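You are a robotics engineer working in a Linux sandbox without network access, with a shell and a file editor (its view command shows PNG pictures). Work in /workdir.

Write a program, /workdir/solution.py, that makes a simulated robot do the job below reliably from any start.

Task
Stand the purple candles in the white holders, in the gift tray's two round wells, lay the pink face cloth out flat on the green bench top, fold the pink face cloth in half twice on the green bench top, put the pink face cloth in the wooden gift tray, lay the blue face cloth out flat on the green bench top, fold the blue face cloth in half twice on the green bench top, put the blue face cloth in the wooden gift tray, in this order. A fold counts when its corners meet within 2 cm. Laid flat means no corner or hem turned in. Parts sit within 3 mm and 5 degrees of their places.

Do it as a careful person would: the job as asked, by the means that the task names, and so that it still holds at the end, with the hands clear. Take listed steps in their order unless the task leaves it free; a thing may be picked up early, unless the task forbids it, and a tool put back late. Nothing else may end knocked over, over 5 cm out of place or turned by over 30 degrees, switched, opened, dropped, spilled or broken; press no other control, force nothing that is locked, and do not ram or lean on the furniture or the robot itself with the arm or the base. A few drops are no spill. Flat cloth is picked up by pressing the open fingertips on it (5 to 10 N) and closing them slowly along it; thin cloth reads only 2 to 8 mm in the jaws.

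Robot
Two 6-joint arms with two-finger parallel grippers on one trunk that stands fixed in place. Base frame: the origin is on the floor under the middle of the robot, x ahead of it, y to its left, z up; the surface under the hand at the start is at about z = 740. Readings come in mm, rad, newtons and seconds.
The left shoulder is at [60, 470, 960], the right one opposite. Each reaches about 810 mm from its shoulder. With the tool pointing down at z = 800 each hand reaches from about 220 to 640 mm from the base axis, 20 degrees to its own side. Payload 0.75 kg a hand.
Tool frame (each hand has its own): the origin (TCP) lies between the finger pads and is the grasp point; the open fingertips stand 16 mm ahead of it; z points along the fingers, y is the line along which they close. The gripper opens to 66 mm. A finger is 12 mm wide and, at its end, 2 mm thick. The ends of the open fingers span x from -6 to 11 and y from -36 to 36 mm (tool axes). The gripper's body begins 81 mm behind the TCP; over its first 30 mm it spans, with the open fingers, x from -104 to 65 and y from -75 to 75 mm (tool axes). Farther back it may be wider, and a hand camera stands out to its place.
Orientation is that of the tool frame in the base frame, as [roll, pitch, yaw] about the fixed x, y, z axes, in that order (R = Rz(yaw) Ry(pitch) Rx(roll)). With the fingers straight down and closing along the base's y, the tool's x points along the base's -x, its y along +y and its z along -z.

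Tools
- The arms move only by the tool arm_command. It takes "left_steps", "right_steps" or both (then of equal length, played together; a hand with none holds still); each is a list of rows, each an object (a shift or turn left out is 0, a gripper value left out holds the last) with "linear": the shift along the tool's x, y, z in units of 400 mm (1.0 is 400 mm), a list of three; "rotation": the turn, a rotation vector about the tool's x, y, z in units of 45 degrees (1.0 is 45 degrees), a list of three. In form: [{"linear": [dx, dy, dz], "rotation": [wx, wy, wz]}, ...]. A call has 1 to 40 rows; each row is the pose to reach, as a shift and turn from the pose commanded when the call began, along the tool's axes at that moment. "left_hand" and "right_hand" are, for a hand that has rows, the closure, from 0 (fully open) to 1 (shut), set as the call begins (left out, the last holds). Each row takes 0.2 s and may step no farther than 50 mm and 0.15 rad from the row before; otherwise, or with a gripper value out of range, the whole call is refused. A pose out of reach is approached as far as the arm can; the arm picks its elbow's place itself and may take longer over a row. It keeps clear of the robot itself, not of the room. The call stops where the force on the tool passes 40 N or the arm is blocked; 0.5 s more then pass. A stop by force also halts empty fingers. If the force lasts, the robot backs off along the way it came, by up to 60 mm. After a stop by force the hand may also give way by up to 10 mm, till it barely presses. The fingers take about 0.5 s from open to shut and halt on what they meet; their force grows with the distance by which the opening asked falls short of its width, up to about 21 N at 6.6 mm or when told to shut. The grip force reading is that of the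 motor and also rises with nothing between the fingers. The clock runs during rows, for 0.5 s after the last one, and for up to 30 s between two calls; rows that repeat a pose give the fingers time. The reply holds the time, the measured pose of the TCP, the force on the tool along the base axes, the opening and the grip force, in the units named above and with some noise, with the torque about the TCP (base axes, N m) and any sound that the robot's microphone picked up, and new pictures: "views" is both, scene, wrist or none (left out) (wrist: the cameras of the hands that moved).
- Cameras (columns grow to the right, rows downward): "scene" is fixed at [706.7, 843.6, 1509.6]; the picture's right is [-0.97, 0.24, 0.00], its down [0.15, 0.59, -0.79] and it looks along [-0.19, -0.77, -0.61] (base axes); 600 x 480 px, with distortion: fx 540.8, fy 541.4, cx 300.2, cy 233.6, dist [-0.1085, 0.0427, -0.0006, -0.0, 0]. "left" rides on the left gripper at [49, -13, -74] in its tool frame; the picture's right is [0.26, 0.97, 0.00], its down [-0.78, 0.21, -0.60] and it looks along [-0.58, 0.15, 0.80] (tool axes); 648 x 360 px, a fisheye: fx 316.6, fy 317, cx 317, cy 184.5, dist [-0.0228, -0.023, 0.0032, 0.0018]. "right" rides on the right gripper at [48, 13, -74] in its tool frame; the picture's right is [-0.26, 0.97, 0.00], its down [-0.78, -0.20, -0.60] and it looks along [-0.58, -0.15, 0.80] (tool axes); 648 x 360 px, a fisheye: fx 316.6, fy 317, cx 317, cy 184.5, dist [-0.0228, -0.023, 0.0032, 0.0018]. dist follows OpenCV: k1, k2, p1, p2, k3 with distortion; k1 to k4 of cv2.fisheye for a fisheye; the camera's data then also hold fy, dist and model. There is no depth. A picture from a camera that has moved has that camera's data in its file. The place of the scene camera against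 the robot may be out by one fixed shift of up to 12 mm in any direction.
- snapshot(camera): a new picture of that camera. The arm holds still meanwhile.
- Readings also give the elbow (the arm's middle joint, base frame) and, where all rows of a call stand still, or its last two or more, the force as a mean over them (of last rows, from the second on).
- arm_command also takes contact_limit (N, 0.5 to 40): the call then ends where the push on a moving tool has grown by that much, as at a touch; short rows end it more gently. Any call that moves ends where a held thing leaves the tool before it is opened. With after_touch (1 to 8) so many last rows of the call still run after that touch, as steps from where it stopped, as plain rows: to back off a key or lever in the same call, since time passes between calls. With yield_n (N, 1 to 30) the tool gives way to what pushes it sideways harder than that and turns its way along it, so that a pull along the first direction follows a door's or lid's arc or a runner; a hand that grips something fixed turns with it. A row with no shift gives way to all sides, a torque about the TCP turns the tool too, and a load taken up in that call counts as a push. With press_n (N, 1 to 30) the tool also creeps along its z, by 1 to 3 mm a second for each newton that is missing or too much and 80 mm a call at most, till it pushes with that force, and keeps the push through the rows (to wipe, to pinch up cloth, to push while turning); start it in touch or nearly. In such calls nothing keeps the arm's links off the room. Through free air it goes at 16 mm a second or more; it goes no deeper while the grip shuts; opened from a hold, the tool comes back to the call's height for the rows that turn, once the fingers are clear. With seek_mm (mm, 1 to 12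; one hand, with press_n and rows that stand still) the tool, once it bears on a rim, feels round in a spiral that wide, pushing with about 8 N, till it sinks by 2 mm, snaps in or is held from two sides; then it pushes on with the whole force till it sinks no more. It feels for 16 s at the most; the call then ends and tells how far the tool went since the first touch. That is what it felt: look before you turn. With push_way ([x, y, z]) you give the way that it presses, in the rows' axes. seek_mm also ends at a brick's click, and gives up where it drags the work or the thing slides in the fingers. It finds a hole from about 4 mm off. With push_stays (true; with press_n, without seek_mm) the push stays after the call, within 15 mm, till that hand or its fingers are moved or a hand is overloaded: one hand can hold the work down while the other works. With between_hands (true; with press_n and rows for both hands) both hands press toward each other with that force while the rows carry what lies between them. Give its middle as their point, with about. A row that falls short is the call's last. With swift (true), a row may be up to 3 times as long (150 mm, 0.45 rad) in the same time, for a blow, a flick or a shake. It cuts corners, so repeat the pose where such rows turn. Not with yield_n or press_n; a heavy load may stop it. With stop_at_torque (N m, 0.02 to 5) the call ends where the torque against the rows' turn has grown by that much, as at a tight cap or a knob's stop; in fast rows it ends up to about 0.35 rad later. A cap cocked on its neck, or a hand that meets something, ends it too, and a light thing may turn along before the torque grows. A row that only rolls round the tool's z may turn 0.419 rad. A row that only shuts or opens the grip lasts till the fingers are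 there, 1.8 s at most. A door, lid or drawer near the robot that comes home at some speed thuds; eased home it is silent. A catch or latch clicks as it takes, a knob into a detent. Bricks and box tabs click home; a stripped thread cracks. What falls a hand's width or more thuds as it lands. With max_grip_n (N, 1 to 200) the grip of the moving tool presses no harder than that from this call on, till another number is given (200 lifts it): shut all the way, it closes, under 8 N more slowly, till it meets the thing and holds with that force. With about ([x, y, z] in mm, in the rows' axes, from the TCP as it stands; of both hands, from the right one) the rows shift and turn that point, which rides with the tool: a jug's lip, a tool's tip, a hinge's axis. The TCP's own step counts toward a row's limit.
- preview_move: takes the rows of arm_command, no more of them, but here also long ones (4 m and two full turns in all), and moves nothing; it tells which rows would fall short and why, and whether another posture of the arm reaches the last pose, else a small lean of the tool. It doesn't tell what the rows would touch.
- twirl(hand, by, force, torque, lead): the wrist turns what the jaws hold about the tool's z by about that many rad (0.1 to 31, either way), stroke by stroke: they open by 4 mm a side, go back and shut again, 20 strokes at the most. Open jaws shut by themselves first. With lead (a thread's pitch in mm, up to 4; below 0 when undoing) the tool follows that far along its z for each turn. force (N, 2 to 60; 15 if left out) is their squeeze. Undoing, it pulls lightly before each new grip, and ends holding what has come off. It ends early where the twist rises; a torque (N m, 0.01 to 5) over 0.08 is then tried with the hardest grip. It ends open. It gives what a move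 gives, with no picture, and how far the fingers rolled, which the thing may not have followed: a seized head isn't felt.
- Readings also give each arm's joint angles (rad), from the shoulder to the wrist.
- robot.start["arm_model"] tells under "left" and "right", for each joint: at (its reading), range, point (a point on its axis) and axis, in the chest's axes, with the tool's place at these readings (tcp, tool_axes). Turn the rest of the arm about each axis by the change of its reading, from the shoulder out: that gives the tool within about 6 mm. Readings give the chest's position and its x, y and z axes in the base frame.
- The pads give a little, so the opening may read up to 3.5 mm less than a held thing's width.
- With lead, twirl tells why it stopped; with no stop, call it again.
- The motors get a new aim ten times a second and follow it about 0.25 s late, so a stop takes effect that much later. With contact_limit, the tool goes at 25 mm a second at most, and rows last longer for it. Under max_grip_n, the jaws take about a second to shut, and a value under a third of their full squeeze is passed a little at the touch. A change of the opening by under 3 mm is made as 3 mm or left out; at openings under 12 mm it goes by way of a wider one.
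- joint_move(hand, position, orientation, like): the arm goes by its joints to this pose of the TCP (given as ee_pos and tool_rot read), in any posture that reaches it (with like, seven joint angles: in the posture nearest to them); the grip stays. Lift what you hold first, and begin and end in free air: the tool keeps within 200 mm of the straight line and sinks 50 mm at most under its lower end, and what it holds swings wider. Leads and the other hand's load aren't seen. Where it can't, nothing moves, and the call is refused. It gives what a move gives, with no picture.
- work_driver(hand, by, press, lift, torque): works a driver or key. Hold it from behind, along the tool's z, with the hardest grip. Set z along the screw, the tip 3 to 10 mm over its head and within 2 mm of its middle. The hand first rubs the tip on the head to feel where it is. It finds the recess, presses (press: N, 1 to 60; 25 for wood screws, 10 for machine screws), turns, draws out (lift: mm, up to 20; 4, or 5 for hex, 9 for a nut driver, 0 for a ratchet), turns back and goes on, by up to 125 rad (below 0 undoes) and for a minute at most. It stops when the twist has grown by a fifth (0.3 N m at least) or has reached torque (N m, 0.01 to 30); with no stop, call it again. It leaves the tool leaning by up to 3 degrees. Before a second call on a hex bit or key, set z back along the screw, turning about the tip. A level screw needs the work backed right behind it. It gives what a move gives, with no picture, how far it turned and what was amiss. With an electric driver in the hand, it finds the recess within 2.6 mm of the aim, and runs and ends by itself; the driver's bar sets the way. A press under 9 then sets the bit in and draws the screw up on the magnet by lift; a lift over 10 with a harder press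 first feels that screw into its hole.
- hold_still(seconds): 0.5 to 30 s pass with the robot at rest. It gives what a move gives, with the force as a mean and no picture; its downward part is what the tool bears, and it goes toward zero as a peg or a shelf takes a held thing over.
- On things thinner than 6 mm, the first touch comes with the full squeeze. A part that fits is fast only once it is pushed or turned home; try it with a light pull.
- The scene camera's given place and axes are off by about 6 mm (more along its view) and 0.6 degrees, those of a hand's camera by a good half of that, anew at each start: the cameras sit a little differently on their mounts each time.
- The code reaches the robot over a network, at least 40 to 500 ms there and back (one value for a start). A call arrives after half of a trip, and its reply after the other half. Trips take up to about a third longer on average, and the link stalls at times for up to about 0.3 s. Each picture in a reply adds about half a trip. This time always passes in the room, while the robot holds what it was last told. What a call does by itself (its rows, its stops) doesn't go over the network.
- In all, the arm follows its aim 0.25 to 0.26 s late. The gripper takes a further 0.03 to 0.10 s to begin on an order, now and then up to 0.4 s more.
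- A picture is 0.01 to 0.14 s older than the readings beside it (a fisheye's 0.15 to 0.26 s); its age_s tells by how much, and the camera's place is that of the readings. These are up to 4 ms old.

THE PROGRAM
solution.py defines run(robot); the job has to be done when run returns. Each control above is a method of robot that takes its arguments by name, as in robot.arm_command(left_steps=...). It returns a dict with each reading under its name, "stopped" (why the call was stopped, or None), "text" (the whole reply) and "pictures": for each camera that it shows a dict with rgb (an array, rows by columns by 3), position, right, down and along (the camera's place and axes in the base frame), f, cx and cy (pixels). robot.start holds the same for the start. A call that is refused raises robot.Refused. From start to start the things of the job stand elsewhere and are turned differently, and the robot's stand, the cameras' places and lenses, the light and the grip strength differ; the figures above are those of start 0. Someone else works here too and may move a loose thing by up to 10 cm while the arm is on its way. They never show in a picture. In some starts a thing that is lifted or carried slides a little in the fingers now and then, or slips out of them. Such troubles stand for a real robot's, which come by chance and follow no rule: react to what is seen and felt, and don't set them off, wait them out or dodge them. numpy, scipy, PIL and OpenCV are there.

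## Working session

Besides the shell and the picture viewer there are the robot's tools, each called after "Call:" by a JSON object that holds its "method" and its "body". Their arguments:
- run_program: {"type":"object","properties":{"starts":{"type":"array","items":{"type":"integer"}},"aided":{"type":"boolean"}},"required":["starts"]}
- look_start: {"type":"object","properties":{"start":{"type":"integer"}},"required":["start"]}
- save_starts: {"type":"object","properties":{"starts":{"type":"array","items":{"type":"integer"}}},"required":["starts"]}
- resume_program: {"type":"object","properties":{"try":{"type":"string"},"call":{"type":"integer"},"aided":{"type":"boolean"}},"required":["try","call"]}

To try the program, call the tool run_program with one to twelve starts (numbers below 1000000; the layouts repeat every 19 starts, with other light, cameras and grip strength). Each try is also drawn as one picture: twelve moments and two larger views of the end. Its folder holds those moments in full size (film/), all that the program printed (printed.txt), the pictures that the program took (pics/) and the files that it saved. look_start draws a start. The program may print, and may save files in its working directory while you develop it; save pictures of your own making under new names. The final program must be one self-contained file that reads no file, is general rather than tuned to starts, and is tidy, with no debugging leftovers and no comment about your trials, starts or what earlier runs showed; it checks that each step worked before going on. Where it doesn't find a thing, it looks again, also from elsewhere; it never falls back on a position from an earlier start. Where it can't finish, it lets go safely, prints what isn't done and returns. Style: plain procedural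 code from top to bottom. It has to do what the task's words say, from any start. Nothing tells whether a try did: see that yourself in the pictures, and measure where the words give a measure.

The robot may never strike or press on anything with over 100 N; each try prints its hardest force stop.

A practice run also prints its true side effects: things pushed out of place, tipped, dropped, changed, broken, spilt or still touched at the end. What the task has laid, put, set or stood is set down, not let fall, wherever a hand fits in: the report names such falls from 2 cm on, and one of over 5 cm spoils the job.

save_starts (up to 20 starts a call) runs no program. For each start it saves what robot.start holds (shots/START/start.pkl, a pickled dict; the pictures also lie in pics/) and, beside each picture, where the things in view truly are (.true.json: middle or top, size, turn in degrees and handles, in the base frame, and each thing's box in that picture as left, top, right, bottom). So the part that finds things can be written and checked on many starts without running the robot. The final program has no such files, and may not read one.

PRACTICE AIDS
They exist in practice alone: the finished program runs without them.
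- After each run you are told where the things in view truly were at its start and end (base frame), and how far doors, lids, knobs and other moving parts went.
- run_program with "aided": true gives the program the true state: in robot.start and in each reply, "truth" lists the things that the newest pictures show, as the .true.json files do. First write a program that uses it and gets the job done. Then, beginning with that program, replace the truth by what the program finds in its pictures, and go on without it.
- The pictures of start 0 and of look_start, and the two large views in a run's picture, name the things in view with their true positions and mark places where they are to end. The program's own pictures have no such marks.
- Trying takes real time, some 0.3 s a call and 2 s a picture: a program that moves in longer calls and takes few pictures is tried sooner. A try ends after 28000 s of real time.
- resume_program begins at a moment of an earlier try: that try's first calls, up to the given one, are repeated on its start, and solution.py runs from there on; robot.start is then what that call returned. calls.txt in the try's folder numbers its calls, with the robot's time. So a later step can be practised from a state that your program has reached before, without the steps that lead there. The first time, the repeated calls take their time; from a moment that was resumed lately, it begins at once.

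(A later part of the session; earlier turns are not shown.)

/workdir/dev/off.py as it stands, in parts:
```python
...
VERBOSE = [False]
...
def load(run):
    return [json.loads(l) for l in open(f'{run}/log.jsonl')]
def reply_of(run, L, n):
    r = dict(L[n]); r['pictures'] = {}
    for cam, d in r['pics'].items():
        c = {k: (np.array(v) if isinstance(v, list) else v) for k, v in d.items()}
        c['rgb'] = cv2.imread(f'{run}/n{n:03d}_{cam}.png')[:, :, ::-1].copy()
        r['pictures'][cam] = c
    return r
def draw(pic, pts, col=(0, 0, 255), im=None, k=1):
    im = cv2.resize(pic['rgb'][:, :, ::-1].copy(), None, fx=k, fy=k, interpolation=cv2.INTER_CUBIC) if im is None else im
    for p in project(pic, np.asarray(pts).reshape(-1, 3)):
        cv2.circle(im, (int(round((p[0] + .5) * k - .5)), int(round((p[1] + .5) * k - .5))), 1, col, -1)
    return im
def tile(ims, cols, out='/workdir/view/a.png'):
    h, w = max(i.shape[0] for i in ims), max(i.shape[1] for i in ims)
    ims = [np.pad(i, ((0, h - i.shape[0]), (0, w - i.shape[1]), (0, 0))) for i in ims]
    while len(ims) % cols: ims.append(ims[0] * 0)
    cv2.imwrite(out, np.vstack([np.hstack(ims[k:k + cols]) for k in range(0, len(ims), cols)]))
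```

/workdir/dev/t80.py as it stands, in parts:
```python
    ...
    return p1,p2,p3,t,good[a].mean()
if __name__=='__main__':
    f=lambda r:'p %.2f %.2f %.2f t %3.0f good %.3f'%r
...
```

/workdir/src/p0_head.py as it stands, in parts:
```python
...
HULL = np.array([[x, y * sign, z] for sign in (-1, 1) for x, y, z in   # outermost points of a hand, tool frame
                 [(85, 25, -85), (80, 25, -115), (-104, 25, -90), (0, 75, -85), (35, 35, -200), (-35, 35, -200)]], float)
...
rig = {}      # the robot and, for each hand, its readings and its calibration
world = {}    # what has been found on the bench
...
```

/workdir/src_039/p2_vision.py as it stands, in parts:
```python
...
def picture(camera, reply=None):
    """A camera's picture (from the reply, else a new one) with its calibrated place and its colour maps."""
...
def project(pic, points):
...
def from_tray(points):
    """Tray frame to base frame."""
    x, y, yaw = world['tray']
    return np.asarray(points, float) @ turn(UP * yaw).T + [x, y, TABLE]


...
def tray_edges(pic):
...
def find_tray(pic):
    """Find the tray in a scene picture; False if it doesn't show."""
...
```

View /workdir/view/a.png

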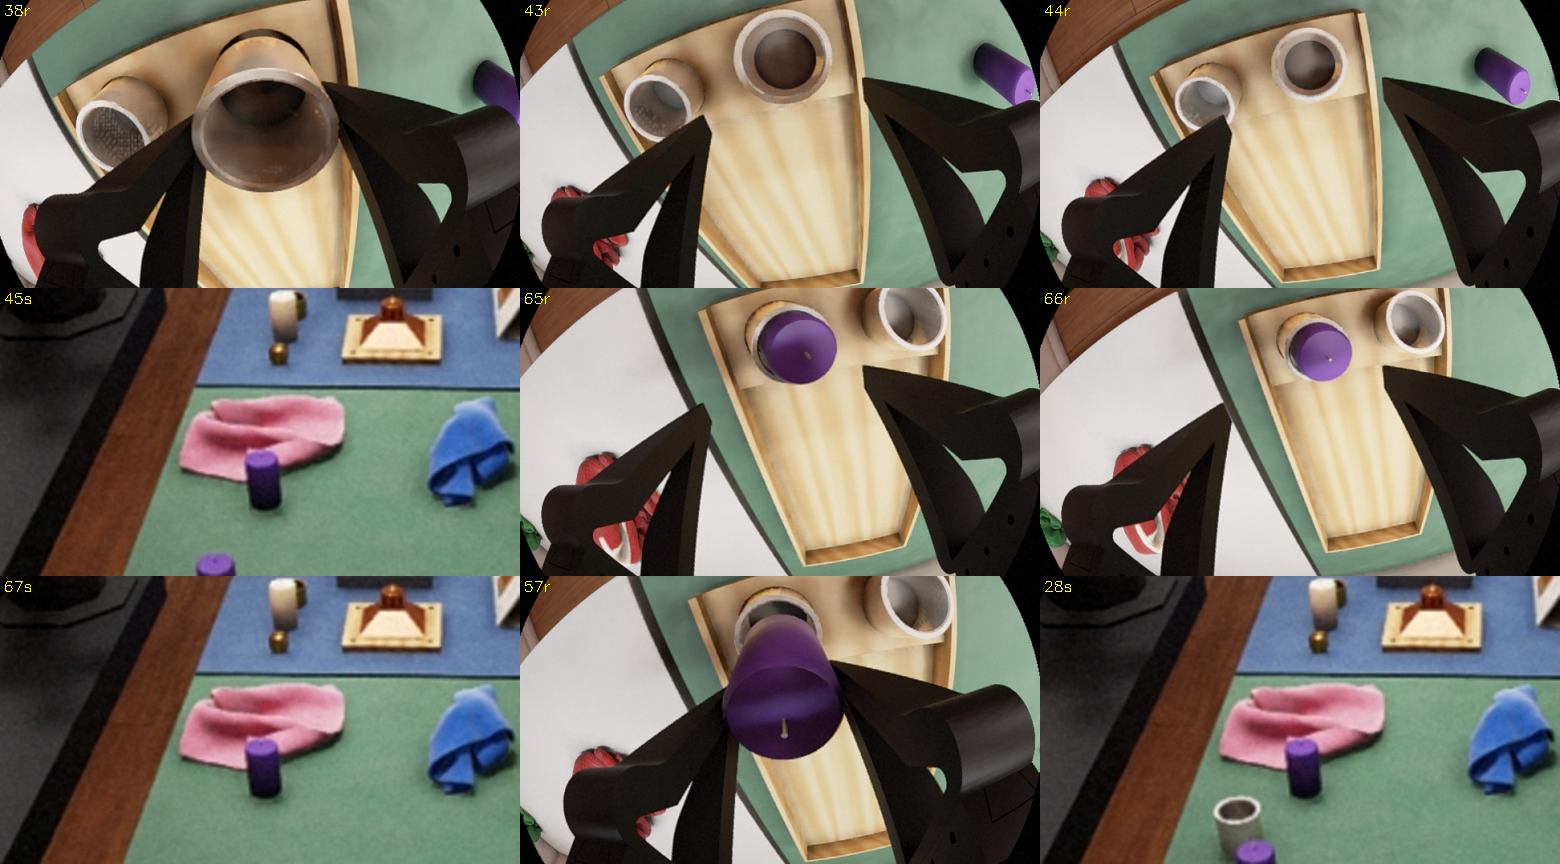

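```bash
cd /workdir; cat dev/off.py; cat dev/show.py; python3 - <<'E'
import json
L=[json.loads(l) for l in open('runs/039_start209/log.jsonl')]
for t in L[0]['truth']: print({k:v for k,v in t.items() if k not in('own_corners',)})
for i,e in enumerate(L[:70]):
    t=[(x['name'][:14],x.get('center') or x.get('middle') or x.get('top_center'),x.get('turn')) for x in e.get('truth') or [] if 'tray' in x['name']]
    if t: print(i,t)
E
grep -h " tray \[" runs/039_start2*/dbg.txt | awk '{print $4,$5,$6,$7,$8,$9}' | head -0; for s in 200 201 202 203 204 205 206 207 208 210 211; do echo $s; grep -h " tray \[" runs/039_start$s/dbg.txt | head -12 | cut -d']' -f2- | tr '\n' ';' ; echo; grep -h seated runs/039_start$s/dbg.txt | cut -d']' -f2- | cut -c1-22 | tr '\n' ';'; echo; done
```

```text
"""offline helpers: load the program's parts with a fake robot"""
import os, sys, json, pickle, glob, numpy as np, cv2
np.set_printoptions(precision=2, suppress=True, linewidth=160)
NS = {}
VERBOSE = [False]
def dbg(*a, **k):
    if VERBOSE[0]: print(*a)
NS['V']={'pinch':'B'}; NS['dbg'] = dbg; NS['dump'] = lambda *a, **k: None
for f in sorted(glob.glob('/workdir/' + os.environ.get('SRC', 'src') + '/p*.py')):
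    exec(compile(open(f).read(), f, 'exec'), NS)
globals().update({k: v for k, v in NS.items() if not k.startswith('__')})
class Fake:
    def __init__(s, start): s.start = start
    def hold_still(s, seconds): return s.start
def start_of(s):
    return pickle.load(open(f'/workdir/shots/{s if os.path.exists(f"/workdir/shots/{s}") else s % 19}/start.pkl', 'rb'))
def truth_of(s):
    T = {}
    for c in ('scene', 'left', 'right'):
        for t in json.load(open(f'/workdir/shots/{s if os.path.exists(f"/workdir/shots/{s}") else s % 19}/pics/000_{c}.true.json'))['things']:
            t.pop('box', None)
            if t not in T.setdefault(t['name'], []): T[t['name']].append(t)
    return T
def load(run):
    return [json.loads(l) for l in open(f'{run}/log.jsonl')]
def reply_of(run, L, n):
    r = dict(L[n]); r['pictures'] = {}
    for cam, d in r['pics'].items():
        c = {k: (np.array(v) if isinstance(v, list) else v) for k, v in d.items()}
        c['rgb'] = cv2.imread(f'{run}/n{n:03d}_{cam}.png')[:, :, ::-1].copy()
        r['pictures'][cam] = c
    return r
def draw(pic, pts, col=(0, 0, 255), im=None, k=1):
    im = cv2.resize(pic['rgb'][:, :, ::-1].copy(), None, fx=k, fy=k, interpolation=cv2.INTER_CUBIC) if im is None else im
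    for p in project(pic, np.asarray(pts).reshape(-1, 3)):
        cv2.circle(im, (int(round((p[0] + .5) * k - .5)), int(round((p[1] + .5) * k - .5))), 1, col, -1)
    return im
def tile(ims, cols, out='/workdir/view/a.png'):
    h, w = max(i.shape[0] for i in ims), max(i.shape[1] for i in ims)
    ims = [np.pad(i, ((0, h - i.shape[0]), (0, w - i.shape[1]), (0, 0))) for i in ims]
    while len(ims) % cols: ims.append(ims[0] * 0)
    cv2.imwrite(out, np.vstack([np.hstack(ims[k:k + cols]) for k in range(0, len(ims), cols)]))
"""show.py cols width n[slr]...: pictures of the last run; scene pictures are cut to the cloth"""
import sys, glob, cv2, numpy as np
R=sorted(glob.glob('/workdir/runs/*'))[-1]; args=sys.argv[1:]
if not args[0].isdigit(): R='/workdir/runs/'+args.pop(0)
cols,w=int(args[0]),int(args[1]); ims=[]
for a in args[2:]:
    cam={'s':'scene','l':'left','r':'right'}[a[-1]]; im=cv2.imread(f'{R}/n{int(a[:-1]):03d}_{cam}.png')
    if cam=='scene':
        f=cv2.GaussianBlur(im,(0,0),2).astype(float)+8; m=(f[...,2]>1.15*f[...,1])&(f[...,0]>1.02*f[...,1])&(f[...,1]>70)
        n,lab,st,ce=cv2.connectedComponentsWithStats(m.astype(np.uint8)); cx,cy=ce[1+st[1:,4].argmax()] if n>1 else (300,240)
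        x=int(np.clip(cx-117,0,600-234)); y=int(np.clip(cy-65,0,480-130)); im=im[y:y+130,x:x+234]
    else: im=np.clip(255*(im/255.)**0.75,0,255).astype(np.uint8)
    im=cv2.resize(im,(w,w*360//648),interpolation=cv2.INTER_CUBIC if cam=='scene' else cv2.INTER_AREA); cv2.putText(im,a,(3,15),0,.5,(0,255,255),1); ims.append(im)
while len(ims)%cols: ims.append(ims[0]*0)
cv2.imwrite('/workdir/view/a.png',np.vstack([np.hstack(ims[k:k+cols]) for k in range(0,len(ims),cols)]))
{'name': 'white votive holder', 'centre': [331.0, 32.0, 764.0], 'size': [49.0, 49.0, 48.0], 'yaw': -83.0, 'tilt': 0, 'foot_top_z': [740.0, 788.0]}
{'name': 'purple votive candle', 'centre': [387.0, 139.0, 774.0], 'size': [39.0, 39.0, 69.0], 'yaw': 161.0, 'tilt': 0, 'foot_top_z': [740.0, 809.0]}
{'name': 'white votive holder', 'centre': [456.0, -109.0, 764.0], 'size': [49.0, 49.0, 48.0], 'yaw': 68.0, 'tilt': 0, 'foot_top_z': [740.0, 788.0]}
{'name': 'purple votive candle', 'centre': [367.0, -56.0, 774.0], 'size': [39.0, 39.0, 69.0], 'yaw': 115.0, 'tilt': 0, 'foot_top_z': [740.0, 809.0]}
{'name': 'pink face cloth', 'centre': [356.0, 273.0, 757.0], 'corners': [[297.0, 337.0, 747.0], [279.0, 201.0, 748.0], [458.0, 250.0, 755.0], [446.0, 385.0, 743.0]], 'top_z': 797.0, 'lies_open': 0.44}
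{'name': 'green bench top', 'top': [599.0, -5.0, 740.0], 'size': [820.0, 680.0], 'yaw': -90.0}
{'name': 'wooden gift tray', 'top': [526.0, -290.0, 745.0], 'size': [166.0, 322.0], 'yaw': -90.0}
{'name': 'blue face cloth', 'centre': [626.0, 234.0, 768.0], 'corners': [[578.0, 158.0, 760.0], [626.0, 137.0, 753.0], [654.0, 306.0, 785.0], [620.0, 311.0, 764.0]], 'top_z': 806.0, 'lies_open': 0.2}
{'name': 'wooden gift tray', 'centre': [494.0, -290.0, 757.0], 'size': [180.0, 400.0, 34.0], 'yaw': -90.0, 'tilt': 0, 'foot_top_z': [740.0, 774.0]}
{'name': 'lantern knob', 'centre': [359.0, 490.0, 754.0], 'size': [28.0, 28.0, 28.0], 'yaw': 90.0, 'tilt': 0, 'foot_top_z': [740.0, 768.0]}
0 [('wooden gift tr', None, None), ('wooden gift tr', None, None)]
1 [('wooden gift tr', None, None), ('wooden gift tr', None, None)]
2 [('wooden gift tr', None, None), ('wooden gift tr', None, None)]
3 [('wooden gift tr', None, None), ('wooden gift tr', None, None)]
4 [('wooden gift tr', None, None), ('wooden gift tr', None, None)]
5 [('wooden gift tr', None, None), ('wooden gift tr', None, None)]
6 [('wooden gift tr', None, None), ('wooden gift tr', None, None)]
7 [('wooden gift tr', None, None), ('wooden gift tr', None, None)]
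8 [('wooden gift tr', None, None), ('wooden gift tr', None, None)]
9 [('wooden gift tr', None, None), ('wooden gift tr', None, None)]
10 [('wooden gift tr', None, None), ('wooden gift tr', None, None)]
11 [('wooden gift tr', None, None), ('wooden gift tr', None, None)]
12 [('wooden gift tr', None, None), ('wooden gift tr', None, None)]
13 [('wooden gift tr', None, None), ('wooden gift tr', None, None)]
14 [('wooden gift tr', None, None), ('wooden gift tr', None, None)]
15 [('wooden gift tr', None, None), ('wooden gift tr', None, None)]
16 [('wooden gift tr', None, None), ('wooden gift tr', None, None)]
17 [('wooden gift tr', None, None), ('wooden gift tr', None, None)]
18 [('wooden gift tr', None, None), ('wooden gift tr', None, None)]
19 [('wooden gift tr', None, None), ('wooden gift tr', None, None)]
20 [('wooden gift tr', None, None), ('wooden gift tr', None, None)]
21 [('wooden gift tr', None, None), ('wooden gift tr', None, None)]
22 [('wooden gift tr', None, None), ('wooden gift tr', None, None)]
23 [('wooden gift tr', None, None), ('wooden gift tr', None, None)]
24 [('wooden gift tr', None, None), ('wooden gift tr', None, None)]
25 [('wooden gift tr', None, None), ('wooden gift tr', None, None)]
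26 [('wooden gift tr', None, None), ('wooden gift tr', None, None)]
27 [('wooden gift tr', None, None), ('wooden gift tr', None, None)]
28 [('wooden gift tr', None, None), ('wooden gift tr', None, None)]
29 [('wooden gift tr', None, None), ('wooden gift tr', None, None)]
30 [('wooden gift tr', None, None), ('wooden gift tr', None, None)]
31 [('wooden gift tr', None, None), ('wooden gift tr', None, None)]
32 [('wooden gift tr', None, None), ('wooden gift tr', None, None)]
33 [('wooden gift tr', None, None), ('wooden gift tr', None, None)]
34 [('wooden gift tr', None, None), ('wooden gift tr', None, None)]
35 [('wooden gift tr', None, None), ('wooden gift tr', None, None)]
36 [('wooden gift tr', None, None), ('wooden gift tr', None, None)]
37 [('wooden gift tr', None, None), ('wooden gift tr', None, None)]
38 [('wooden gift tr', None, None), ('wooden gift tr', None, None)]
39 [('wooden gift tr', None, None), ('wooden gift tr', None, None)]
40 [('wooden gift tr', None, None), ('wooden gift tr', None, None)]
41 [('wooden gift tr', None, None), ('wooden gift tr', None, None)]
42 [('wooden gift tr', None, None), ('wooden gift tr', None, None)]
43 [('wooden gift tr', None, None), ('wooden gift tr', None, None)]
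44 [('wooden gift tr', None, None), ('wooden gift tr', None, None)]
45 [('wooden gift tr', None, None), ('wooden gift tr', None, None)]
46 [('wooden gift tr', None, None), ('wooden gift tr', None, None)]
47 [('wooden gift tr', None, None), ('wooden gift tr', None, None)]
48 [('wooden gift tr', None, None), ('wooden gift tr', None, None)]
49 [('wooden gift tr', None, None), ('wooden gift tr', None, None)]
50 [('wooden gift tr', None, None), ('wooden gift tr', None, None)]
51 [('wooden gift tr', None, None), ('wooden gift tr', None, None)]
52 [('wooden gift tr', None, None), ('wooden gift tr', None, None)]
53 [('wooden gift tr', None, None), ('wooden gift tr', None, None)]
54 [('wooden gift tr', None, None), ('wooden gift tr', None, None)]
55 [('wooden gift tr', None, None), ('wooden gift tr', None, None)]
56 [('wooden gift tr', None, None), ('wooden gift tr', None, None)]
57 [('wooden gift tr', None, None), ('wooden gift tr', None, None)]
58 [('wooden gift tr', None, None), ('wooden gift tr', None, None)]
59 [('wooden gift tr', None, None), ('wooden gift tr', None, None)]
60 [('wooden gift tr', None, None), ('wooden gift tr', None, None)]
61 [('wooden gift tr', None, None), ('wooden gift tr', None, None)]
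62 [('wooden gift tr', None, None), ('wooden gift tr', None, None)]
63 [('wooden gift tr', None, None), ('wooden gift tr', None, None)]
64 [('wooden gift tr', None, None), ('wooden gift tr', None, None)]
65 [('wooden gift tr', None, None), ('wooden gift tr', None, None)]
66 [('wooden gift tr', None, None), ('wooden gift tr', None, None)]
67 [('wooden gift tr', None, None), ('wooden gift tr', None, None)]
68 [('wooden gift tr', None, None), ('wooden gift tr', None, None)]
69 [('wooden gift tr', None, None), ('wooden gift tr', None, None)]
200
 tray [158, 82] [ 490.5 -242.5    0. ]; tray [156, 159] [ 494.  -238.3    0. ]; tray [163, 166] [ 494.  -238.4    0. ]; tray [135, 135] [ 494.1 -238.4    0. ]; tray [134, 135] [ 494.1 -238.3    0. ]; tray [94, 90] [ 494.2 -238.4    0. ]; tray [93, 98] [ 504.2 -238.4    0. ]; tray [98, 98] [ 494.2 -238.5    0. ]; tray [92, 95] [ 504.2 -238.2    0. ]; tray [99, 100] [ 494.4 -238.2    0. ]; in tray [135.7 134.3] misfit 15 beyond -15 [-1.1  9.2]; tray [98, 59] [ 494.4 -238.8    0. ];
 seated holder 55 [-1.; seated holder 52 [-0.; seated candle 0.86; seated candle 0.73;
201
 tray [159, 198] [ 503.9 -281.4   -0. ]; tray [209, 210] [ 493.4 -287.9   -0. ]; tray [173, 167] [ 494.9 -288.5   -0. ]; tray [167, 168] [ 495.1 -288.6    0. ]; tray [161, 158] [ 495.4 -288.6    0. ]; tray [163, 162] [ 495.4 -288.5   -0. ]; tray [160, 163] [ 495.5 -288.5    0. ]; tray [160, 160] [ 495.4 -288.6    0. ]; tray [164, 160] [ 495.4 -288.6    0. ]; in tray [133.5 126.5] misfit 10 beyond -17 [ 1.6 -2.2]; tray [154, 32] [ 495.5 -288.7   -0. ]; in tray [123.2 127.4] misfit 17 beyond -19 [-0.   5.8];
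 seated holder 48 [-1.; seated holder 43 [-0.; seated candle 0.83; seated candle 0.90;
202
 tray [173, 115] [ 482.5 -341.4   -0. ]; tray [174, 172] [ 494.1 -339.3   -0. ]; tray [146, 145] [ 494.1 -339.3   -0. ]; tray [113, 114] [ 493.9 -339.4    0. ]; tray [112, 112] [ 493.9 -339.5    0. ]; tray [115, 115] [ 493.9 -339.5    0. ]; tray [110, 107] [ 494.  -339.5    0. ]; in tray [126.8 142.4] misfit 15 beyond -7 [ 2.5 10.7];
 seated holder 53 [-0.; seated holder 48 [0.8; seated candle 0.83; seated candle 0.87;
203
 tray [183, 126] [ 484.3 -276.1    0. ]; tray [179, 176] [ 495.1 -289.6    0. ]; tray [151, 152] [ 495.5 -289.7    0. ]; tray [115, 118] [ 498.7 -289.7    0. ]; tray [117, 118] [ 498.6 -289.6    0. ]; tray [117, 111] [ 498.4 -289.6    0. ]; tray [117, 112] [ 498.5 -289.7    0. ]; tray [119, 116] [ 498.9 -289.5    0. ]; in tray [125.5 135. ] misfit 9 beyond -13 [-7.   6.6]; tray [123, 23] [ 499.  -289.7    0. ]; in tray [126.1 130.1] misfit 9 beyond -20 [-1.5  4.1]; tray [123, 24] [ 499.2 -289.7    0. ];
 seated holder 51 [-1.; seated holder 49 [-0.; seated candle 0.81; seated candle 0.87;
204
 tray [107, 180] [ 503. -277.   -0.]; tray [175, 176] [ 496.2 -289.5   -0. ]; tray [151, 53] [ 496.2 -289.6   -0. ]; tray [154, 54] [ 496.2 -289.6   -0. ]; tray [143, 146] [ 497.  -289.3   -0. ]; tray [112, 113] [ 497.  -289.3   -0. ]; tray [111, 108] [ 497.  -289.2   -0. ]; tray [112, 106] [ 497.  -289.3   -0. ]; tray [116, 110] [ 498.4 -288.6   -0. ]; in tray [123.6 130.9] misfit 10 beyond -12 [2.6 9.8];
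 seated holder 41 [-0.; seated holder 50 [ 0.; seated candle 0.88; seated candle 0.88;
205
 tray [108, 186] [ 490.  -284.9   -0. ]; tray [178, 186] [ 495.4 -289.8   -0. ]; tray [153, 158] [ 495.3 -290.3    0. ]; tray [155, 155] [ 495.4 -290.2    0. ]; tray [121, 120] [ 495.1 -290.4    0. ]; tray [113, 114] [ 495.  -290.5    0. ]; tray [114, 117] [ 495.1 -290.4    0. ]; tray [122, 121] [ 495.  -290.4    0. ]; in tray [138.6 142.4] misfit 14 beyond -11 [2.  7.5]; tray [113, 119] [ 506.5 -290.5    0. ]; in tray [129.4 141.3] misfit 11 beyond -9 [0.7 8.8];
 seated holder 54 [-0.; seated holder 69 [-0.; seated candle 0.82; seated candle 0.88;
206
 tray [112, 194] [ 493.2 -189.     0. ]; tray [193, 195] [ 494.4 -189.4   -0. ]; tray [192, 191] [ 494.4 -189.5    0. ]; tray [192, 193] [ 494.4 -189.5    0. ]; tray [168, 168] [ 494.3 -189.4   -0. ]; tray [164, 164] [ 494.3 -189.3   -0. ]; tray [120, 124] [ 494.4 -190.     0. ]; tray [121, 118] [ 494.3 -189.9    0. ]; tray [114, 115] [ 494.4 -189.9    0. ]; tray [113, 113] [ 494.3 -189.9    0. ]; tray [122, 124] [ 494.4 -189.8    0. ]; in tray [132.8 140.6] misfit 25 beyond -7 [-5.7 10.7];
 seated holder 45 [-0.; seated holder 42 [ 0.; seated candle 0.87; seated candle 0.88;
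207
 tray [178, 106] [ 495.4 -285.9   -0. ]; tray [178, 175] [ 495.8 -291.2   -0. ]; tray [163, 162] [ 495.8 -291.1   -0. ]; tray [158, 161] [ 495.8 -291.1   -0. ]; tray [120, 122] [ 495.3 -291.6    0. ]; tray [120, 124] [ 495.3 -291.6    0. ]; tray [120, 124] [ 495.3 -291.5    0. ]; tray [122, 126] [ 495.3 -291.5    0. ]; tray [119, 119] [ 495.2 -291.5    0. ]; tray [117, 115] [ 495.2 -291.6    0. ]; tray [120, 117] [ 495.2 -291.6    0. ]; tray [122, 121] [ 495.3 -291.6    0. ];
 seated holder 57 [-1.; seated holder 47 [-0.; seated candle 0.79; seated candle 0.90;
208
 tray [167, 111] [ 483. -273.    0.]; tray [161, 161] [ 495.3 -289.7    0. ]; tray [133, 135] [ 495.2 -289.9    0. ]; tray [106, 106] [ 495.3 -289.6    0. ]; tray [103, 115] [ 499.4 -289.6    0. ]; tray [107, 103] [ 499.5 -290.1    0. ]; tray [111, 111] [ 499.6 -289.9    0. ]; tray [104, 107] [ 499.9 -289.     0. ]; in tray [130.5 147.4] misfit 11 beyond -2 [-1.5 13.8];
 seated holder 50 [-0.; seated holder 49 [-0.; seated candle 0.83; seated candle 0.84;
210
 tray [155, 205] [ 498.5 -291.1   -0. ]; tray [205, 209] [ 493.6 -291.    -0. ]; tray [209, 207] [ 493.5 -291.    -0. ]; tray [195, 200] [ 493.5 -291.    -0. ]; tray [175, 174] [ 493.5 -290.9   -0. ]; tray [173, 171] [ 493.5 -290.9   -0. ]; tray [135, 138] [ 493.4 -291.1   -0. ]; tray [135, 130] [ 493.4 -291.1   -0. ]; tray [137, 134] [ 493.4 -291.1   -0. ]; tray [140, 129] [ 495.3 -290.1   -0. ]; in tray [125.1 136. ] misfit 8 beyond -16 [-0.2  4.6]; tray [126, 22] [ 495.1 -290.3   -0. ];
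 seated holder 52 [-0.; seated holder 58 [0. ; seated candle 0.84; seated candle 0.85;
211
 tray [120, 182] [ 486.9 -186.5   -0. ]; tray [179, 178] [ 495.9 -191.1   -0. ]; tray [147, 147] [ 496.9 -188.1   -0. ]; tray [149, 144] [ 496.9 -188.3   -0. ]; tray [103, 98] [ 500.1 -188.5   -0. ]; tray [101, 100] [ 500.3 -188.5   -0. ]; tray [97, 98] [ 500.4 -188.6   -0. ]; tray [102, 101] [ 500.2 -188.6   -0. ]; tray [107, 100] [ 500.3 -188.6   -0. ]; tray [100, 100] [ 500.2 -188.5   -0. ]; tray [104, 102] [ 515.4 -181.2   -0. ]; in tray [126.  132.7] misfit 8 beyond -19 [0.4 4. ];
 seated holder 45 [-1.; seated holder 50 [-1.; seated candle 0.84; seated candle 0.86;
```

```bash
cd /workdir; grep -n -B12 -A6 "^\[210 " runs/039_start211/dbg.txt | grep -v "quiet" | cut -c1-260; cd dev; python3 - <<'E'
from off import *
from scipy.spatial.transform import Rotation
run='/workdir/runs/039_start211'; L=load(run)
for n in range(207,214):
    e=L[n]; print(n,e['call'],e['kw'],e.get('right_ee_pos'),e.get('right_tool_rot'),e.get('right_wrist_force'),e.get('right_elbow'), (e.get('stopped') or '')[:80])
    if e.get('right_ee_pos'):
        R=Rotation.from_euler('xyz',e['right_tool_rot']).as_matrix(); print('   axes x',R[:,0],'y',R[:,1],'z',R[:,2])
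        if n in(210,): print(np.array(e['right_ee_pos'])+HULL@R.T)
E
python3 show.py 039_start211 3 520 206s 207r 208r 209r 216s 217s 2>&1 | tail -1; ls ../runs/039_start211/ | grep -E "n2[01]"
```

```text
209-[201 418s] pinched left [295.1 223.6 756.2  -1.5   0.1  -0.2] z 1.6 [6.3 1.1 5.2] B W 4.50
210-[201 418s] pinched right [325.7  29.5 756.2   1.7   0.    0.2] z 0.5 [4.2 0.7 2.7] B W 3.90
211-[207 434s] TRUTH folds 0 pink 327,-81,3 539,50,7 410,271,3 406,141,3 sides [249, 256, 130, 236] spread 361 open 0.78 top 20
212-[207 434s] SHAPE 0 [239.9 258.6] misfit 97 area 0.77 [376.9 104.1] False
213-[207 434s] PLAN 1.42 {'left': (array([541.9,  53.6]), 17.0), 'right': (array([325.6, -76. ]), 17.0)}
218:[210 445s] STOPPED stopped in row 5 (right hand): the force on the tool passed its limit at 40 N (the readings are from after the
219-[212 449s] pinched left [510.5  48.4 753.7  -3.1   0.4   0.1] z 1.6 [13.9 -0.2  3.6] B W 3.60
220-[212 449s] pinched right [333.  -68.  754.7  -0.    0.6   0.1] z 27.4 [17.4 15.9 18.3] B W 0.00
221-[215 458s] TRUTH folds 0 pink 335,-81,3 554,50,5 440,259,3 411,136,3 sides [255, 238, 126, 230] spread 355 open 0.79 top 21
222-[215 458s] SHAPE 0 [242.6 251. ] misfit 89 area 0.78 [392.4  97.6] False
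223-[215 458s] PLAN 0.56 {'left': (array([322.3, 218.9]), 17.0), 'right': (array([311.4, -16.9]), 0.0)}
207 arm_command {'views': 'scene', 'left_steps': 12, 'right_steps': 12} [123.4, -278.3, 1009.3] [-3.106, 0.0, -1.899] [2.0, 4.8, 2.1] [32.9, -560.8, 1251.2] 
   axes x [-0.32 -0.95  0.  ] y [-0.95  0.32 -0.04] z [ 0.03 -0.01 -1.  ]
208 arm_command {'views': 'wrist', 'left_steps': 23, 'left_hand': 0.5454545454545454, 'right_steps': 23, 'right_hand': 0.5454545454545454} [268.5, -83.6, 858.3] [3.052, 0.57, 3.079] [0.3, 1.3, 5.0] [100.9, -315.0, 1220.1] 
   axes x [-0.84  0.05 -0.54] y [0.01 1.   0.08] z [ 0.54  0.06 -0.84]
209 arm_command {'views': 'wrist', 'left_steps': 5, 'left_hand': 0.5454545454545454, 'right_steps': 5, 'right_hand': 0.5454545454545454} [323.4, -84.0, 798.2] [3.066, 0.655, 3.061] [-3.8, -7.4, 4.5] [133.1, -273.8, 1182.8] 
   axes x [-0.79  0.06 -0.61] y [0.03 1.   0.06] z [ 0.61  0.03 -0.79]
210 arm_command {'left_steps': 5, 'left_hand': 0.3939393939393939, 'right_steps': 5, 'right_hand': 0.3939393939393939} [345.1, -51.7, 791.7] [3.035, 0.693, 3.1] [0.0, -1.9, 8.5] [142.9, -257.8, 1164.0] stopped in row 5 (right hand): the force on the tool passed its limit at 40 N (t
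   axes x [-0.77  0.03 -0.64] y [-0.03  1.    0.08] z [ 0.64  0.08 -0.76]
[[ 226.1   -80.68  800.37]
 [ 210.77  -83.23  826.52]
 [ 368.19  -87.12  924.94]
 [ 292.77 -133.21  850.58]
 [ 191.31 -101.43  919.47]
 [ 245.11 -103.67  964.19]
 [ 224.78  -30.86  804.47]
 [ 209.45  -33.42  830.61]
 [ 366.86  -37.31  929.03]
 [ 288.78   16.23  862.86]
 [ 189.45  -31.69  925.2 ]
 [ 243.25  -33.93  969.92]]
211 arm_command {'press_n': 6.5, 'push_way': [0.1311811525675134, 0.02214966495842221, 0.8413799728538275], 'left_steps': 6, 'right_steps': 6} [350.2, -49.8, 787.8] [3.04, 0.696, 3.103] [-3.6, -6.7, 5.4] [146.1, -255.1, 1160.2] 
   axes x [-0.77  0.03 -0.64] y [-0.03  1.    0.08] z [ 0.64  0.08 -0.76]
212 arm_command {'press_n': 6.5, 'push_way': [0.1311811525675134, 0.02214966495842221, 0.8413799728538275], 'left_steps': 4, 'left_hand': 1.0, 'right_steps': 4, 'right_hand': 1.0} [357.2, -53.0, 776.9] [3.051, 0.695, 3.1] [-3.3, -6.9, 3.7] [152.0, -251.0, 1152.9] 
   axes x [-0.77  0.03 -0.64] y [-0.02  1.    0.07] z [ 0.64  0.06 -0.76]
213 arm_command {'left_steps': 2, 'left_hand': 0.3939393939393939, 'right_steps': 2, 'right_hand': 0.3939393939393939} [356.4, -50.1, 777.7] [3.044, 0.698, 3.099] [1.1, 2.2, 0.7] [151.0, -249.9, 1153.2] 
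   axes x [-0.77  0.03 -0.64] y [-0.02  1.    0.07] z [ 0.64  0.07 -0.76]

n207_scene.png
n208_left.png
n208_right.png
n209_left.png
n209_right.png
n215_scene.png
n216_left.png
n216_right.png
n217_left.png
n217_right.png
```

```bash
cd /workdir; python3 dev/show.py 039_start211 2 760 208r 209r 209l 216r; python3 - <<'E'
import json
L=[json.loads(l) for l in open('runs/039_start211/log.jsonl')]
for i in range(205,217):
    e=L[i]
    t=[(x['name'][:14],x.get('centre'),x.get('yaw')) for x in e.get('truth') or [] if ('tray' in x['name'] or 'holder' in x['name']) and x.get('centre')]
    print(i,t, e.get('last',{}).get('right_steps'))
print(L[210]['stopped'])
E
```

```text
205 [('white votive h', [331.0, -229.0, 769.0], -46.0), ('white votive h', [331.0, -144.0, 769.0], 11.0), ('wooden gift tr', [495.0, -187.0, 757.0], -90.0)] {'linear': [0.0, 0.0, 0.0], 'rotation': [0.0, 0.0, 0.0]}
206 [('white votive h', [331.0, -229.0, 769.0], -46.0), ('white votive h', [331.0, -144.0, 769.0], 11.0), ('wooden gift tr', [495.0, -187.0, 757.0], -90.0)] {'linear': [-0.02415810260966985, -0.005204731038333679, -0.17799196351615282], 'rotation': [0.02335399714270863, -0.021288581748390677, -0.0038153052094177142]}
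207 [('white votive h', [331.0, -229.0, 769.0], -46.0), ('white votive h', [331.0, -144.0, 769.0], 11.0), ('wooden gift tr', [495.0, -187.0, 757.0], -90.0)] {'linear': [0.5995499788704026, 0.4682256897388563, -0.5447827432146193], 'rotation': [0.04472825766863166, 0.17487797059063406, 0.4263788696402629]}
208 [('white votive h', [331.0, -229.0, 769.0], -46.0), ('white votive h', [331.0, -144.0, 769.0], 11.0), ('wooden gift tr', [495.0, -187.0, 757.0], -90.0)] {'linear': [-0.5832373802480479, -0.17484090298028876, 0.39007750144804], 'rotation': [0.33673744733154964, -0.6626805165724208, 1.59016420360746]}
209 [('white votive h', [331.0, -229.0, 769.0], -46.0), ('white votive h', [331.0, -144.0, 769.0], 11.0), ('wooden gift tr', [495.0, -187.0, 757.0], -90.0)] {'linear': [-0.039911311091326944, -0.0014840555251384557, 0.19684134231705208], 'rotation': [0.018873455664484232, -0.11295511082200746, 0.01670171225750913]}
210 [('white votive h', [343.0, -207.0, 769.0], -48.0), ('white votive h', [347.0, -123.0, 769.0], 8.0), ('wooden gift tr', [510.0, -173.0, 757.0], -93.0)] {'linear': [0.02501420694076376, 0.03639847240029963, 0.10522844210939977], 'rotation': [-0.0029747709193868018, 0.0024906041702846926, -0.013781660235119236]}
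211 [('white votive h', [343.0, -209.0, 769.0], -48.0), ('white votive h', [347.0, -124.0, 769.0], 9.0), ('wooden gift tr', [510.0, -174.0, 757.0], -93.0)] {'linear': [0.0, 0.0, 0.0], 'rotation': [0.0, 0.0, 0.0]}
212 [('white votive h', [343.0, -209.0, 769.0], -48.0), ('white votive h', [347.0, -124.0, 769.0], 9.0), ('wooden gift tr', [510.0, -174.0, 757.0], -93.0)] {'linear': [0.0, 0.0, 0.0], 'rotation': [0.0, 0.0, 0.0]}
213 [('white votive h', [344.0, -217.0, 769.0], -47.0), ('white votive h', [346.0, -132.0, 769.0], 10.0), ('wooden gift tr', [510.0, -180.0, 757.0], -92.0)] {'linear': [0.0, 0.0, 0.0], 'rotation': [0.0, 0.0, 0.0]}
214 [('white votive h', [344.0, -217.0, 769.0], -47.0), ('white votive h', [346.0, -132.0, 769.0], 10.0), ('wooden gift tr', [510.0, -180.0, 757.0], -92.0)] {'linear': [-0.06910877980375328, 0.002859031416898875, -0.08592360146306792], 'rotation': [0.0063787963127978735, 0.0016555297874697177, 0.0027132533134491214]}
215 [('white votive h', [344.0, -217.0, 769.0], -47.0), ('white votive h', [346.0, -132.0, 769.0], 10.0)] {'linear': [0.10461149454952175, -0.5193875090888612, -0.7802117636628144], 'rotation': [-0.4089373636503631, 0.8634295661339437, -1.5306274809002545]}
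216 [('white votive h', [344.0, -217.0, 769.0], -47.0), ('white votive h', [346.0, -132.0, 769.0], 10.0), ('wooden gift tr', [510.0, -180.0, 757.0], -92.0)] {'linear': [-0.7292963809828094, -0.21294738832305196, 0.3674154416821301], 'rotation': [0.06975512976673524, -0.14126744279274533, -0.3811241960337908]}
stopped in row 5 (right hand): the force on the tool passed its limit at 40 N (the readings are from after the stop); the commanded pose is now the measured one
```

View /workdir/view/a.png

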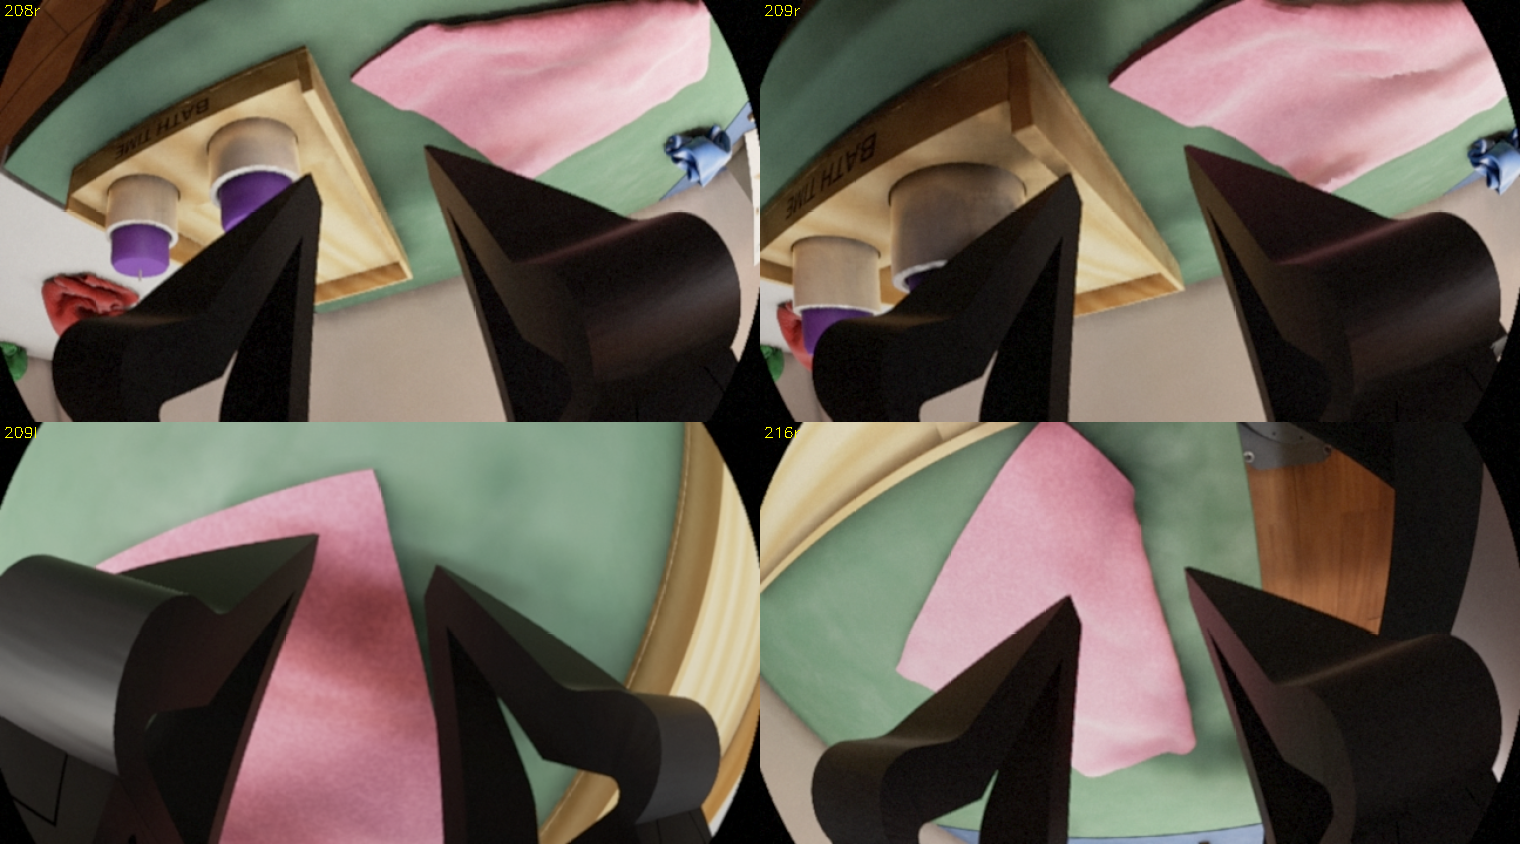

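```bash
cd /workdir/dev; cat > t84.py <<'E'
from off import *
import sys
def arr(v):
    if isinstance(v, dict): return {k: (x if k == 'model' else arr(x)) for k, x in v.items()}
    if isinstance(v, list):
        try: return np.array(v, float) if v and v[0] is not None and not isinstance(v[0], str) else v
        except Exception: return v
    return v
def state(run,L,n):
    e=L[n]; rig.clear(); world.clear(); rig.update(arr(e['rig'])); world.update(arr(e['world']))
    rig['cast']={k:np.array(v,np.float32) for k,v in rig['cast'].items()}
    return reply_of(run,L,n)
if __name__=='__main__':
    ims=[]
    for tag in sys.argv[1:]:
        r,n=tag.split(':'); run='/workdir/runs/'+r; L=load(run); n=int(n)
        pic=picture('scene',state(run,L,n)); k=4
        im=draw(pic,tray_edges(pic)[:,0],(0,0,255),k=k); before=world['tray'].copy()
        VERBOSE[0]=True; find_tray(pic); print(before,world['tray'])
        im=draw(pic,tray_edges(pic)[:,0],(255,0,0),im,k=k)
        c=project(pic,from_tray([0,0,15.]))*k; x,y=int(max(0,c[0]-390)),int(max(0,c[1]-220)); ims.append(im[y:y+440,x:x+780])
    tile(ims,2)
E
grep -h " tray \[.*50[346]\." ../runs/039_start20[05]/dbg.txt | head; python3 t84.py 039_start209:45 039_start203:44 039_start208:61 039_start211:53 2>&1 | tail -12; grep -h " tray \[" ../runs/039_start2{03,08,11}/dbg.txt | head -40 | cut -c1-14 | tr '\n' ' '
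```

```text
[71 137s] tray [93, 98] [ 504.2 -238.4    0. ]
[102 191s] tray [92, 95] [ 504.2 -238.2    0. ]
[732 1998s] tray [113, 119] [ 506.5 -290.5    0. ]
tray [113, 114] [ 503.06 -291.51    0.  ]
[ 495.4 -291.7    0. ] [ 503.06 -291.51    0.  ]
Traceback (most recent call last):
  File "/workdir/dev/t84.py", line 17, in <module>
    pic=picture('scene',state(run,L,n)); k=4
                        ~~~~~^^^^^^^^^
  File "/workdir/dev/t84.py", line 10, in state
    e=L[n]; rig.clear(); world.clear(); rig.update(arr(e['rig'])); world.update(arr(e['world']))
                                                       ~^^^^^^^
KeyError: 'rig'
[3 6s] tray [1 [8 25s] tray [ [24 57s] tray  [43 93s] tray  [57 120s] tray [73 154s] tray [87 179s] tray [375 1020s] tr [389 1063s] in [462 1283s] tr [476 1325s] in [558 1561s] tr [572 1608s] in [574 1616s] tr [3 5s] tray [1 [8 23s] tray [ [24 48s] tray  [41 76s] tray  [54 95s] tray  [71 124s] tray [85 147s] tray [193 405s] tra [207 442s] in  [3 6s] tray [1 [8 24s] tray [ [25 57s] tray  [39 84s] tray  [59 120s] tray [62 129s] tray [75 153s] tray [92 186s] tray [106 211s] tra [149 285s] tra [343 810s] tra [357 850s] in  [420 1027s] tr [434 1066s] in [558 1400s] tr [572 1440s] in [574 1447s] tr 
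```

```bash
cd /workdir/dev; python3 t84.py 039_start209:45 039_start203:43 039_start200:71 039_start211:59 2>&1 | tail -12
```

```text
tray [113, 114] [ 503.06 -291.51    0.  ]
[ 495.4 -291.7    0. ] [ 503.06 -291.51    0.  ]
tray [115, 118] [ 498.67 -289.71    0.01]
[ 495.51 -289.66    0.  ] [ 498.67 -289.71    0.01]
tray [93, 98] [ 504.2  -238.43    0.01]
[ 494.21 -238.4     0.01] [ 504.2  -238.43    0.01]
tray [103, 98] [ 500.1  -188.54   -0.01]
[ 496.91 -188.33   -0.01] [ 500.1  -188.54   -0.01]
```

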